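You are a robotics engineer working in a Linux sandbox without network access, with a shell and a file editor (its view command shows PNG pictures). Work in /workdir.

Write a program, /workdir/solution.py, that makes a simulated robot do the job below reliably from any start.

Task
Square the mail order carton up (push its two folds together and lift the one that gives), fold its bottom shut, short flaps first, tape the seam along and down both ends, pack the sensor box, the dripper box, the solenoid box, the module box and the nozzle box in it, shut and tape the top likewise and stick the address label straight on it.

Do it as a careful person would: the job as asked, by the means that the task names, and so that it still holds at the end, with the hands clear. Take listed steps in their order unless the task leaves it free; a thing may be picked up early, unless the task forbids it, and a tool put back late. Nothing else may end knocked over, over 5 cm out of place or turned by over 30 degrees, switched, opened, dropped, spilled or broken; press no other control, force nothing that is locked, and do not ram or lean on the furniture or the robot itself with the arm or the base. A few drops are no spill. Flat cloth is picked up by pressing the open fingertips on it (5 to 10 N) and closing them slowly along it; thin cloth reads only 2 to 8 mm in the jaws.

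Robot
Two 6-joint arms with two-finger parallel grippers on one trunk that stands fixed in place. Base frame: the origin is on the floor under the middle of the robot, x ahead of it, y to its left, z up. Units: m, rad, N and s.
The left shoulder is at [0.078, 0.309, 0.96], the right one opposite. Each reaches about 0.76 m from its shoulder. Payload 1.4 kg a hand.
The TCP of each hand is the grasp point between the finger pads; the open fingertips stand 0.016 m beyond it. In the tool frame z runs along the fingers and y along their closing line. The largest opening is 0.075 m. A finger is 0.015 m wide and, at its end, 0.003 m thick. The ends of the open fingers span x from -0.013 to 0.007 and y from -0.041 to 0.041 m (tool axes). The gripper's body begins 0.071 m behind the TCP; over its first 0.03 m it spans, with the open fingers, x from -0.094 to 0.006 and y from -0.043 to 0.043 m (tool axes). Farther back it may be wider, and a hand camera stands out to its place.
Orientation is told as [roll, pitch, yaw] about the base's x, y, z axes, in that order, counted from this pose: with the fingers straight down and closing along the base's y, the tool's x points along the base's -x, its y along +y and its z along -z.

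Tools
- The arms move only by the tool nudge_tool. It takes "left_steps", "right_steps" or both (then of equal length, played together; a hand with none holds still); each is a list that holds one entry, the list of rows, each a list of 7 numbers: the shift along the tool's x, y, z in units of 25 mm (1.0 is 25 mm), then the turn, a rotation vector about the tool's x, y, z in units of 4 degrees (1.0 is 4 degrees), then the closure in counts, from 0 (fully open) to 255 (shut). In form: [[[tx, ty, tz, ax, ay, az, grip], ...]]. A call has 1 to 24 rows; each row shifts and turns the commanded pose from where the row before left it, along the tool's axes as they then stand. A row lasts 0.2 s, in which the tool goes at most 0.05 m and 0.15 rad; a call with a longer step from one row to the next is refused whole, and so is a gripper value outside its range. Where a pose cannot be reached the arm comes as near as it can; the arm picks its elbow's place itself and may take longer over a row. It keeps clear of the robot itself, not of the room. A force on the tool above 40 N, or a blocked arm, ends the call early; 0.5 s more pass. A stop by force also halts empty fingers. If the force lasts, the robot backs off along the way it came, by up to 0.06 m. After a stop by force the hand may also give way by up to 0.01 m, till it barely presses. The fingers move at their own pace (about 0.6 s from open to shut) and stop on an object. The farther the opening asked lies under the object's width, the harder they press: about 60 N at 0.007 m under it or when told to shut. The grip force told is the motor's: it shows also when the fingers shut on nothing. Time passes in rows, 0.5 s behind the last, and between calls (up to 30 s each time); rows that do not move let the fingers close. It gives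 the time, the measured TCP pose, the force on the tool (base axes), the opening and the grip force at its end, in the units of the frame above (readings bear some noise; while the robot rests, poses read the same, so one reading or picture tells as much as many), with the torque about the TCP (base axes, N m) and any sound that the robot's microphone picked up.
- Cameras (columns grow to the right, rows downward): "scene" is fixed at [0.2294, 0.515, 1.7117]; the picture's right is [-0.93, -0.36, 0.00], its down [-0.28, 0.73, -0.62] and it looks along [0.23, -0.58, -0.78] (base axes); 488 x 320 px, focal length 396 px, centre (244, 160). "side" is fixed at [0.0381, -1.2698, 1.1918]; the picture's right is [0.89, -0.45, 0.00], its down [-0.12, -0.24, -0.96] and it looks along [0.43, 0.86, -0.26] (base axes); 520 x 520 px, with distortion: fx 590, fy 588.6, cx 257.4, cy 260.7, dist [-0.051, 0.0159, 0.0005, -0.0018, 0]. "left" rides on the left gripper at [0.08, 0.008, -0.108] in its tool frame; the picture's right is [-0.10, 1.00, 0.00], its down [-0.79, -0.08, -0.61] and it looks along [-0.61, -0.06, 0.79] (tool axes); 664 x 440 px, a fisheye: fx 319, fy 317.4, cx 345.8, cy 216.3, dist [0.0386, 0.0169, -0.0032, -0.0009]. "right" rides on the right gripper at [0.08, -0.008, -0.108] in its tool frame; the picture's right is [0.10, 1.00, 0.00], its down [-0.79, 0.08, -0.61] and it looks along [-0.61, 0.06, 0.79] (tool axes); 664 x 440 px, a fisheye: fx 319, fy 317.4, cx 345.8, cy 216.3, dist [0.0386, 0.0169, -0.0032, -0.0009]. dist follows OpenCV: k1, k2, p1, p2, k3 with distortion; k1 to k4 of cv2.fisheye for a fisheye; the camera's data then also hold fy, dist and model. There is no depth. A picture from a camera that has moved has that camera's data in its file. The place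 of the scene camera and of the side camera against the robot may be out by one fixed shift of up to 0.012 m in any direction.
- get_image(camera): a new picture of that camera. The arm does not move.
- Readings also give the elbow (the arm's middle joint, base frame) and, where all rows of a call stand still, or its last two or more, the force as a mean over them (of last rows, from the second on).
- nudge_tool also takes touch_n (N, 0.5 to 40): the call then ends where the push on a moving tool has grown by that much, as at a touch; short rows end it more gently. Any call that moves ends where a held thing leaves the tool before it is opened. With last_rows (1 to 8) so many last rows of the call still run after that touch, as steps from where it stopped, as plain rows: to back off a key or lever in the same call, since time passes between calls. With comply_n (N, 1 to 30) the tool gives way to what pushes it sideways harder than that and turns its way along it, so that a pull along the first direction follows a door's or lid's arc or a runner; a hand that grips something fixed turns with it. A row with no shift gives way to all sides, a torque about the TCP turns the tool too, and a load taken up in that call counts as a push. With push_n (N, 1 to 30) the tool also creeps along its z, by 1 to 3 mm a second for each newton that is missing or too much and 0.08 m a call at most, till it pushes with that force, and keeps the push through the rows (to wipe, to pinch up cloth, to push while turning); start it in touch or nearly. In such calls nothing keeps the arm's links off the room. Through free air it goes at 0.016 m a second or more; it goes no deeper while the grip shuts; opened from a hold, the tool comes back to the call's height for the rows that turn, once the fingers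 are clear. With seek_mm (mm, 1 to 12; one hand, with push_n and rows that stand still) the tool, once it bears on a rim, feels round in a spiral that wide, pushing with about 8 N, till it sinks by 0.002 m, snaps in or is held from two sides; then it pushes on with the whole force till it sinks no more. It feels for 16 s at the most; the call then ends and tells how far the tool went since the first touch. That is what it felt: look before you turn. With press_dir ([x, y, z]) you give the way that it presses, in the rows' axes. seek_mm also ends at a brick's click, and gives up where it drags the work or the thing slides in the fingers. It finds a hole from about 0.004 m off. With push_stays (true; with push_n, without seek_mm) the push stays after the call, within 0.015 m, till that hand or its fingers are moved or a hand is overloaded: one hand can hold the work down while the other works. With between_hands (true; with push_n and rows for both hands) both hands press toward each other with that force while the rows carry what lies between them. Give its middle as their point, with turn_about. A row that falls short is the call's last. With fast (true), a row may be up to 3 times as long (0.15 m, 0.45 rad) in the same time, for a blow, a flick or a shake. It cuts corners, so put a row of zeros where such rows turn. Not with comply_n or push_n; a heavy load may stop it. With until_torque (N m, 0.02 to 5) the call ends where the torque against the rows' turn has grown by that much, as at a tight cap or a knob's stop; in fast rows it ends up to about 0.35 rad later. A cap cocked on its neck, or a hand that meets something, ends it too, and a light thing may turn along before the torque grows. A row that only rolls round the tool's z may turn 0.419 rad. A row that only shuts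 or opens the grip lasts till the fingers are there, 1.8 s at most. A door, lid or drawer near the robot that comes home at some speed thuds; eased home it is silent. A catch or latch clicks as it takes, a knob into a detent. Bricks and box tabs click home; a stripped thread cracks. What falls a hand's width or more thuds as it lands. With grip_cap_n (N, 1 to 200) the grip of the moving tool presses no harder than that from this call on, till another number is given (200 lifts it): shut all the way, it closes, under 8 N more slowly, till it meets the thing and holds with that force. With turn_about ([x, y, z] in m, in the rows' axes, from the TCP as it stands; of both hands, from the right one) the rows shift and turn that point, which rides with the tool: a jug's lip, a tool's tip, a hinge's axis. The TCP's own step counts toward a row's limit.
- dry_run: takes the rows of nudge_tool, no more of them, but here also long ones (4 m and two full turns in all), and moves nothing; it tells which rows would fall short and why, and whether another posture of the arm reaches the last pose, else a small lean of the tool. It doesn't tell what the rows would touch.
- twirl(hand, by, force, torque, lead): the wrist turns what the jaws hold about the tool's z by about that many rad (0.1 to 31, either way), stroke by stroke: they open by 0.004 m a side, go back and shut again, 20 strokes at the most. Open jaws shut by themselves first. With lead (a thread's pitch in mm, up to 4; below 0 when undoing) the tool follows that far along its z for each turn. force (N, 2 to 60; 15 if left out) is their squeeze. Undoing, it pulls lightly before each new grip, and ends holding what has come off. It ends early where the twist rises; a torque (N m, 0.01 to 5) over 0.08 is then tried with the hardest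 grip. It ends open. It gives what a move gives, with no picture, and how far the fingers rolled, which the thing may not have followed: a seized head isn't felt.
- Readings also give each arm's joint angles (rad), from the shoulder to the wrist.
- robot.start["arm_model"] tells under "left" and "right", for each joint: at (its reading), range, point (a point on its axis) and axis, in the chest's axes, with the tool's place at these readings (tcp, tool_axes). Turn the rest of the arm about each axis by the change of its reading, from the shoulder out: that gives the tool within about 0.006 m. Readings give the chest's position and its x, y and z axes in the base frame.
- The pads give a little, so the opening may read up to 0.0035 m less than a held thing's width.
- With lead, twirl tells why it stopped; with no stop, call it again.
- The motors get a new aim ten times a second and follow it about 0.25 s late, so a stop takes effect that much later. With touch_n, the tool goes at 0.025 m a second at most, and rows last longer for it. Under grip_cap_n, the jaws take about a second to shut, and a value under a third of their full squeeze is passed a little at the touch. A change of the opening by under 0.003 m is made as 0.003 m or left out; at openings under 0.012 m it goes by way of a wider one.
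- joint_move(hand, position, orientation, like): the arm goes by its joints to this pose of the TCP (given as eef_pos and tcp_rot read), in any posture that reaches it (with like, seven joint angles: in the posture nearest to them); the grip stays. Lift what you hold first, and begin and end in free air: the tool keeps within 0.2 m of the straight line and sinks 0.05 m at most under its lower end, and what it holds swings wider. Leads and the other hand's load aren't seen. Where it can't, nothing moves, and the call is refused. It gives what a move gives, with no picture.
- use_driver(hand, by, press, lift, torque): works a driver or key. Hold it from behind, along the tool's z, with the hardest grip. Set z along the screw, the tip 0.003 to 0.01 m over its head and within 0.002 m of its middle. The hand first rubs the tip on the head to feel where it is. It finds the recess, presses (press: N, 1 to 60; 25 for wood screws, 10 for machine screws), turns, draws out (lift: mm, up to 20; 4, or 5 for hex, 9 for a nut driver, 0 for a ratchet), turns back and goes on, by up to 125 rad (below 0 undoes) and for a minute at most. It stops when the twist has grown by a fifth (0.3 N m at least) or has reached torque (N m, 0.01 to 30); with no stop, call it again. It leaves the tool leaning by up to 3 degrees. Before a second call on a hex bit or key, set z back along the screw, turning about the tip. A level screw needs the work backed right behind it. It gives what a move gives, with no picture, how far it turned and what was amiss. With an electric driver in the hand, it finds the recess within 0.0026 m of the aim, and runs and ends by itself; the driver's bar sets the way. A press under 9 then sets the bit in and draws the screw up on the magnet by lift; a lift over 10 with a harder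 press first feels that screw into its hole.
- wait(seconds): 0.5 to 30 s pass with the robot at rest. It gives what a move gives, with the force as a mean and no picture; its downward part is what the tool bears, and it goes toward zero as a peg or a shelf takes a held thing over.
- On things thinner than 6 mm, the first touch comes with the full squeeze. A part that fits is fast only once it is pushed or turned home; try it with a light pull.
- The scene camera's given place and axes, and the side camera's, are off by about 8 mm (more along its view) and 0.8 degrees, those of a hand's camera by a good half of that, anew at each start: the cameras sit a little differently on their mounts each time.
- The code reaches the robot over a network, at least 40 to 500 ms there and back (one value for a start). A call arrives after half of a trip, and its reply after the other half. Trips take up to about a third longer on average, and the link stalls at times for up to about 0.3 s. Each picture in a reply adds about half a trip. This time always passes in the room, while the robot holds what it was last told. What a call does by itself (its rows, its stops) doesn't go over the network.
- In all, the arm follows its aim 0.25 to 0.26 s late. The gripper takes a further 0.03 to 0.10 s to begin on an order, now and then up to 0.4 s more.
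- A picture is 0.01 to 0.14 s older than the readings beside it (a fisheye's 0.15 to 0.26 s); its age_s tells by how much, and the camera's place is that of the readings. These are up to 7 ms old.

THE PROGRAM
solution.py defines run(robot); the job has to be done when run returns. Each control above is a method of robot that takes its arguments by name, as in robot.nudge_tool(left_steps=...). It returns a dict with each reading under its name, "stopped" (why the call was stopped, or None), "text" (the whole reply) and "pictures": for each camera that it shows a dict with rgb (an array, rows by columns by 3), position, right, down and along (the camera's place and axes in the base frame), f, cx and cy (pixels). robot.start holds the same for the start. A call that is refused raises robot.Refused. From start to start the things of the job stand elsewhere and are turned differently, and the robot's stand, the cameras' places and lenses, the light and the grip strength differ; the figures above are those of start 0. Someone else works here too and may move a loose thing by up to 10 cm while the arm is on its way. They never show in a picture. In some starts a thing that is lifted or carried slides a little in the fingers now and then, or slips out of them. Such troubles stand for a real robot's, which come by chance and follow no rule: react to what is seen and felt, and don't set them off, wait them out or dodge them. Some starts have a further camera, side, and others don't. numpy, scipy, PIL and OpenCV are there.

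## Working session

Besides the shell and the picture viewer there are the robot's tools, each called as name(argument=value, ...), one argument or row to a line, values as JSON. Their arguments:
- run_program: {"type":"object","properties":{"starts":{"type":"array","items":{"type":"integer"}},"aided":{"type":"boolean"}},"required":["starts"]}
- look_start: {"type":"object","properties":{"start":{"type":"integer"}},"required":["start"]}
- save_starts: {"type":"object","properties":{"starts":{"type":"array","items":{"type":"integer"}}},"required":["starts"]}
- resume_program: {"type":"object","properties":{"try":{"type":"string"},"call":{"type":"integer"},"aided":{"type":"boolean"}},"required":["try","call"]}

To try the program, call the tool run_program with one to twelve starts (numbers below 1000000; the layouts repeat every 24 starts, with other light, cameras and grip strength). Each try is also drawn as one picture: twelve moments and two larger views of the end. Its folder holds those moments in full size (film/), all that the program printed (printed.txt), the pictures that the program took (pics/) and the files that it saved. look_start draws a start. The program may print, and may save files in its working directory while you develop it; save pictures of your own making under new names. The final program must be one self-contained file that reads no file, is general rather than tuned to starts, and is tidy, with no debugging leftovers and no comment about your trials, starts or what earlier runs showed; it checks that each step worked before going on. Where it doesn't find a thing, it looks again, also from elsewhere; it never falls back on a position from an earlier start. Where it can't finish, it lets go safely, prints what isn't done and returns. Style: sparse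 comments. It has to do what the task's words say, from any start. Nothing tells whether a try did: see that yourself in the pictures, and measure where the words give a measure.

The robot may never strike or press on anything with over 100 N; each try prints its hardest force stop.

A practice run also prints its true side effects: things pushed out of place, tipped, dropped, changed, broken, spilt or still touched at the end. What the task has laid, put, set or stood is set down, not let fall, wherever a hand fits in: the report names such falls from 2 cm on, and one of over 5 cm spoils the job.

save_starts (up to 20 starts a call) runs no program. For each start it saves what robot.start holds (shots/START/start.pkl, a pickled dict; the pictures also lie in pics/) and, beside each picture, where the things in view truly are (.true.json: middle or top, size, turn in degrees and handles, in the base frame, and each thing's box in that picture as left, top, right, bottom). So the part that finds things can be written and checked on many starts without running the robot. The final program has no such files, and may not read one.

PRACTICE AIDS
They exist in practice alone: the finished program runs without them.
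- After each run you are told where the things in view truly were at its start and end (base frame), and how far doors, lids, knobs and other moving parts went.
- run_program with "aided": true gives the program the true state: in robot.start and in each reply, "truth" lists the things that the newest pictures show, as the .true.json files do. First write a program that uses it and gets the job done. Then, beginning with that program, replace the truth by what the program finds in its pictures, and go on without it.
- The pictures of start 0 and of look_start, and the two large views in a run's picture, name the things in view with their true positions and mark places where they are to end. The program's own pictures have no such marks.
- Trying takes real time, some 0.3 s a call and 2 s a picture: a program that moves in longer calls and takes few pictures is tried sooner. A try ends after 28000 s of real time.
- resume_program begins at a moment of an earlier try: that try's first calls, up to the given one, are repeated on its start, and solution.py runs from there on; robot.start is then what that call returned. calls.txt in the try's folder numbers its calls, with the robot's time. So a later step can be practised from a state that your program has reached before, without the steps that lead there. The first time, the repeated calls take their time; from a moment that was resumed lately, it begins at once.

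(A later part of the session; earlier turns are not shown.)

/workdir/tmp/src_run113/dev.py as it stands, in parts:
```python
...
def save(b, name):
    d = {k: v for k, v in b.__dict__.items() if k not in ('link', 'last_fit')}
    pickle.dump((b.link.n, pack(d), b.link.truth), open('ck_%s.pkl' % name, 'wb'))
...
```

View /workdir/tmp/o.png

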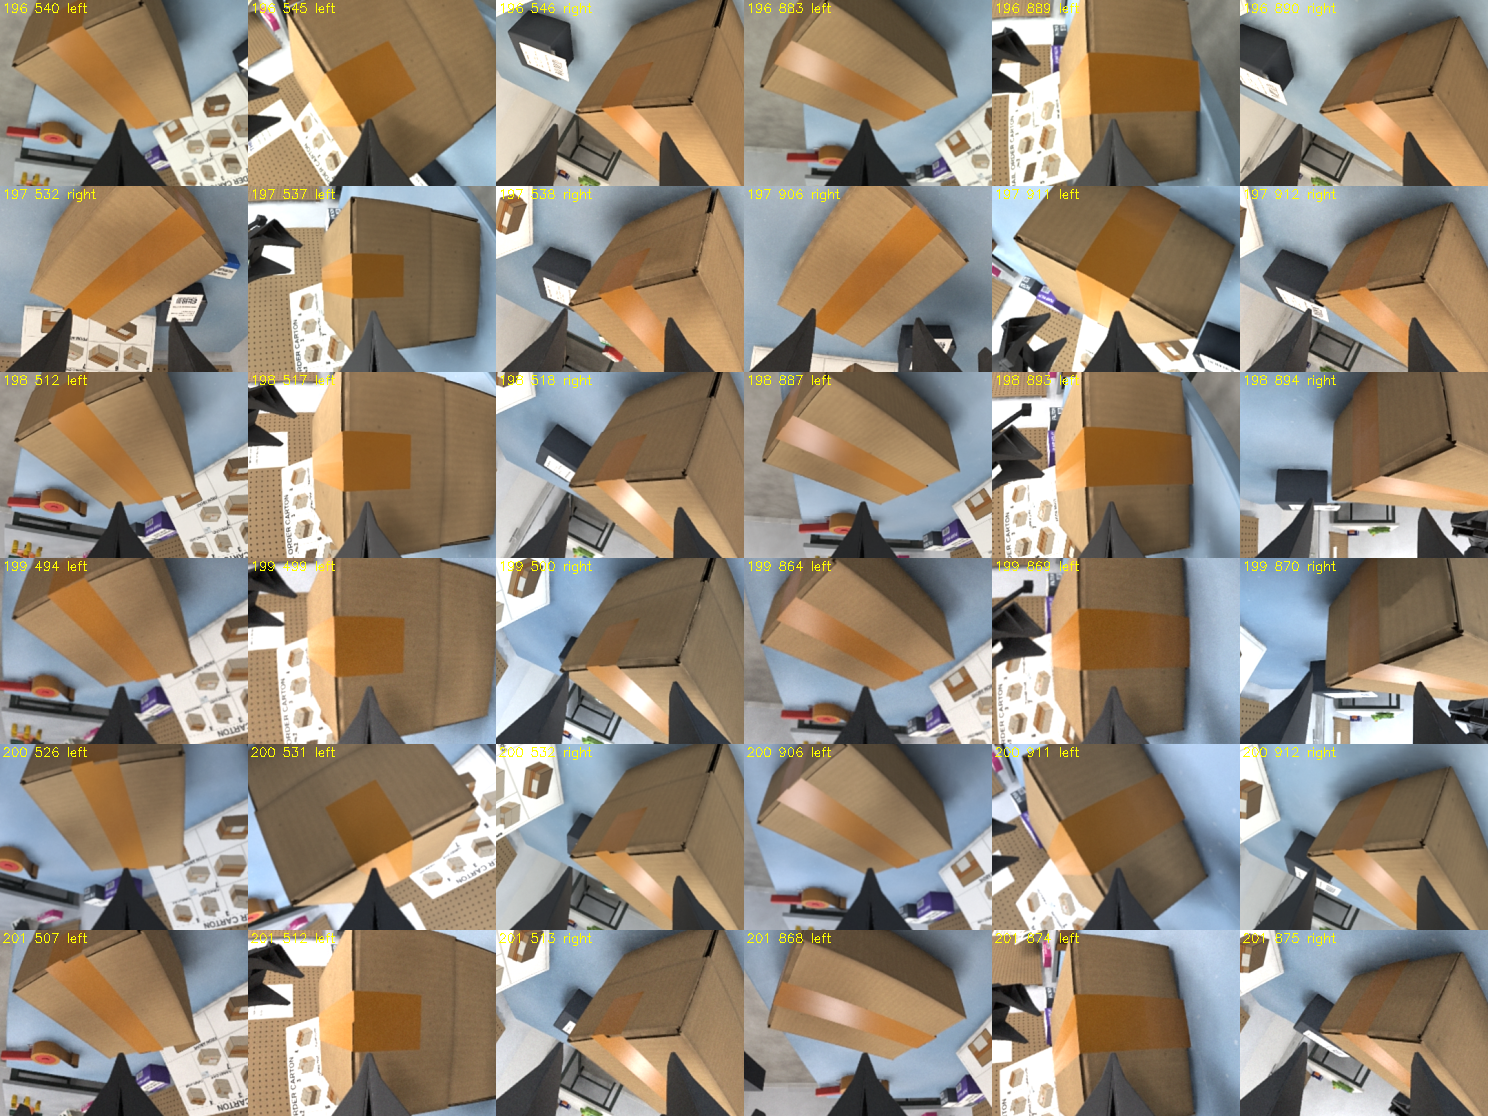

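View /workdir/tmp/o2.png

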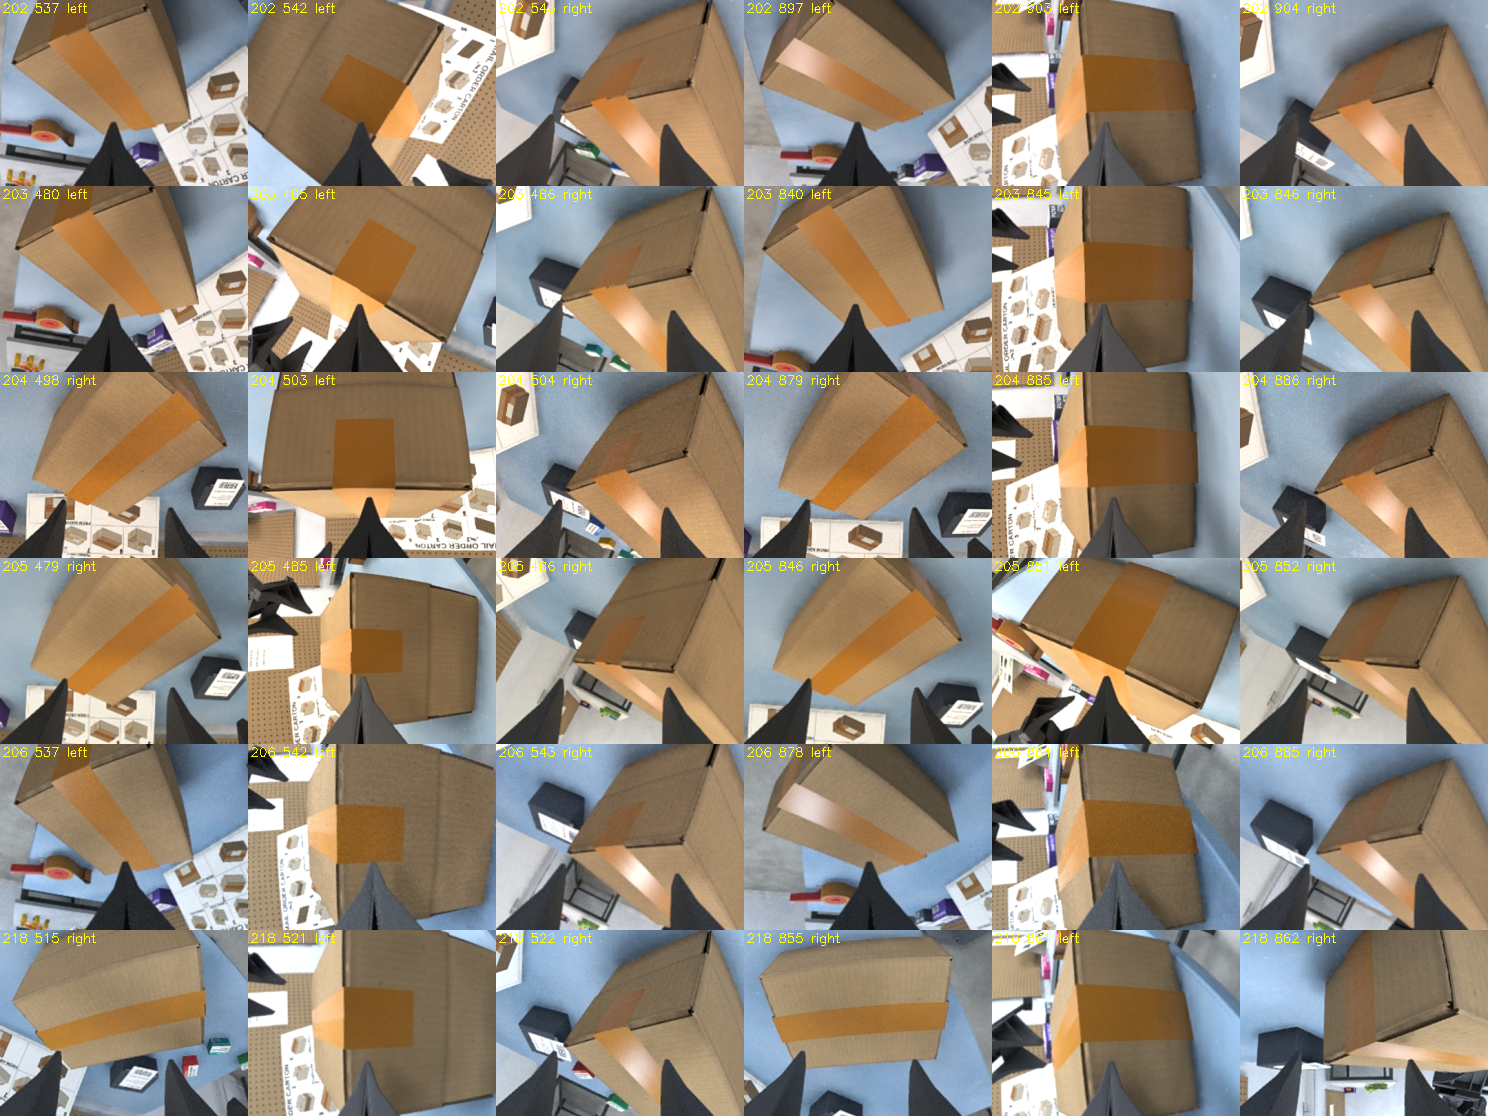

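```bash
cd /workdir; python3 - <<'E'
import glob
from PIL import Image, ImageDraw
S=[196,197,198,199,200,201,202,203,204,205,206,218]
im=Image.new('RGB',(1400,690))
for i,s in enumerate(S):
    a=Image.open(sorted(glob.glob(f'runs/115_start{s}/film/*.png'))[-1]).convert('RGB').resize((350,230),Image.LANCZOS); ImageDraw.Draw(a).text((3,3),str(s),fill=(255,255,0)); im.paste(a,(i%4*350,i//4*230))
im.save('tmp/o.png')
E
cmp solution.py runs/115_start196/solution.py && echo same; grep -n "open(\|pickle\|truth\|#dev\|aid_\|traceback" solution.py | head; grep -n "print(" solution.py | cut -c1-140; grep -n "#" solution.py | cut -c1-130 | head -40; grep -n "^import\|^from" solution.py; tail -5 solution.py
```

```text
same
2625:            print("Couldn't %s: %s" % (words, error))
2637:                print("Gave up trying to", step[0])
2646:        print("Not done: " + ", ".join(left) if left else "The carton is packed, taped and labelled.")
97:# ---------------------------------------------------------------- kinematics
165:# ---------------------------------------------------------------- cameras
217:# ---------------------------------------------------------------- the carton's shape
307:# ---------------------------------------------------------------- finding things in pictures
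308:# colours as log(R/G) and log(B/G), counted from the table's
508:# ---------------------------------------------------------------- the things on the table
704:# ---------------------------------------------------------------- arms
708:# calibration: joint zeros, camera mount, sag per N m, gear play, arm mount
713:# spheres (x, y, z, radius) that fill a finger, counted from its pad, and the rest of the hand
1110:# ---------------------------------------------------------------- looking
1114:# the parts of the table that are searched first, as middle and reach
1117:# the room that things take up which aren't plain boxes
1431:# ---------------------------------------------------------------- the job
1438:# where the boxes go: from the carton's middle away from the left arm and to the left, and on which other box
1442:# the room round the fingertips that a box may take up which has slid in them
1444:# where the carton stands for each part of the job: x, y and the heading of its seam
2:import collections
3:import itertools
4:import math
5:import re
7:import cv2
8:import numpy as np
9:from scipy.optimize import least_squares
10:from scipy.spatial.transform import Rotation as Rot
        print("Not done: " + ", ".join(left) if left else "The carton is packed, taped and labelled.")


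def run(robot):
    Job(robot).work()
```

View /workdir/tmp/o.png

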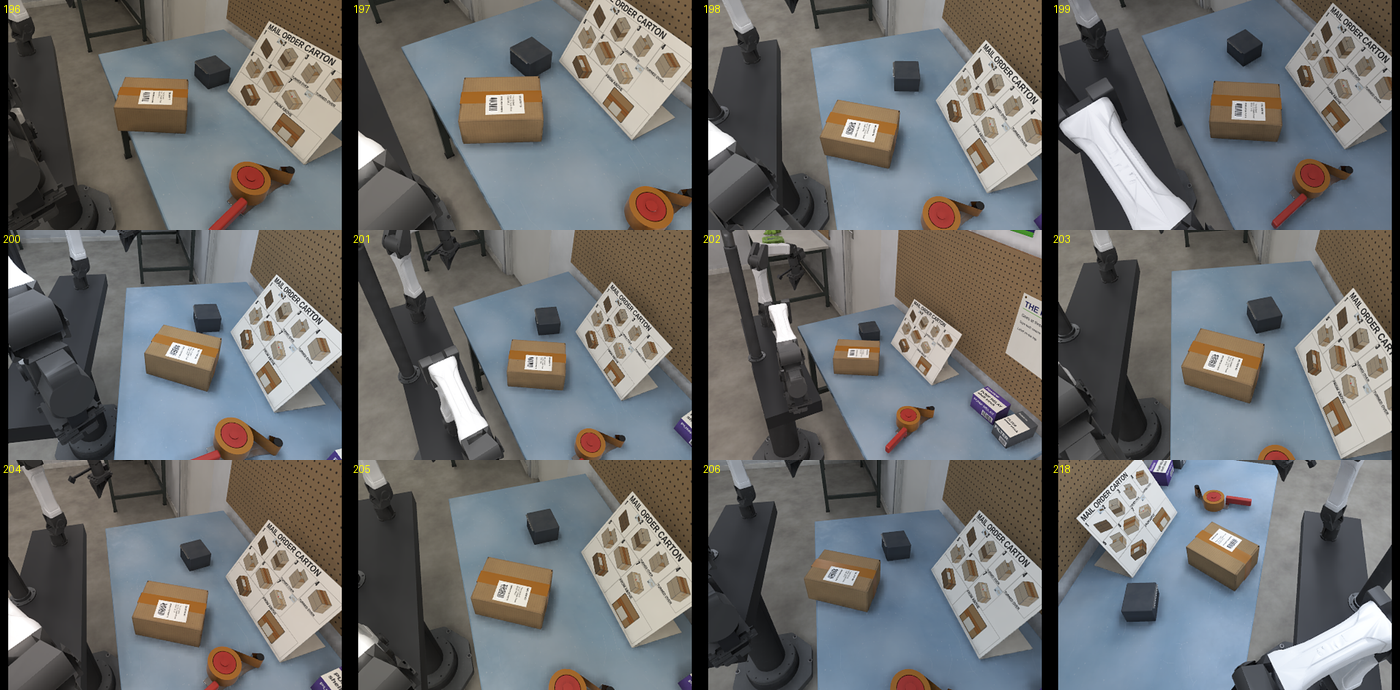

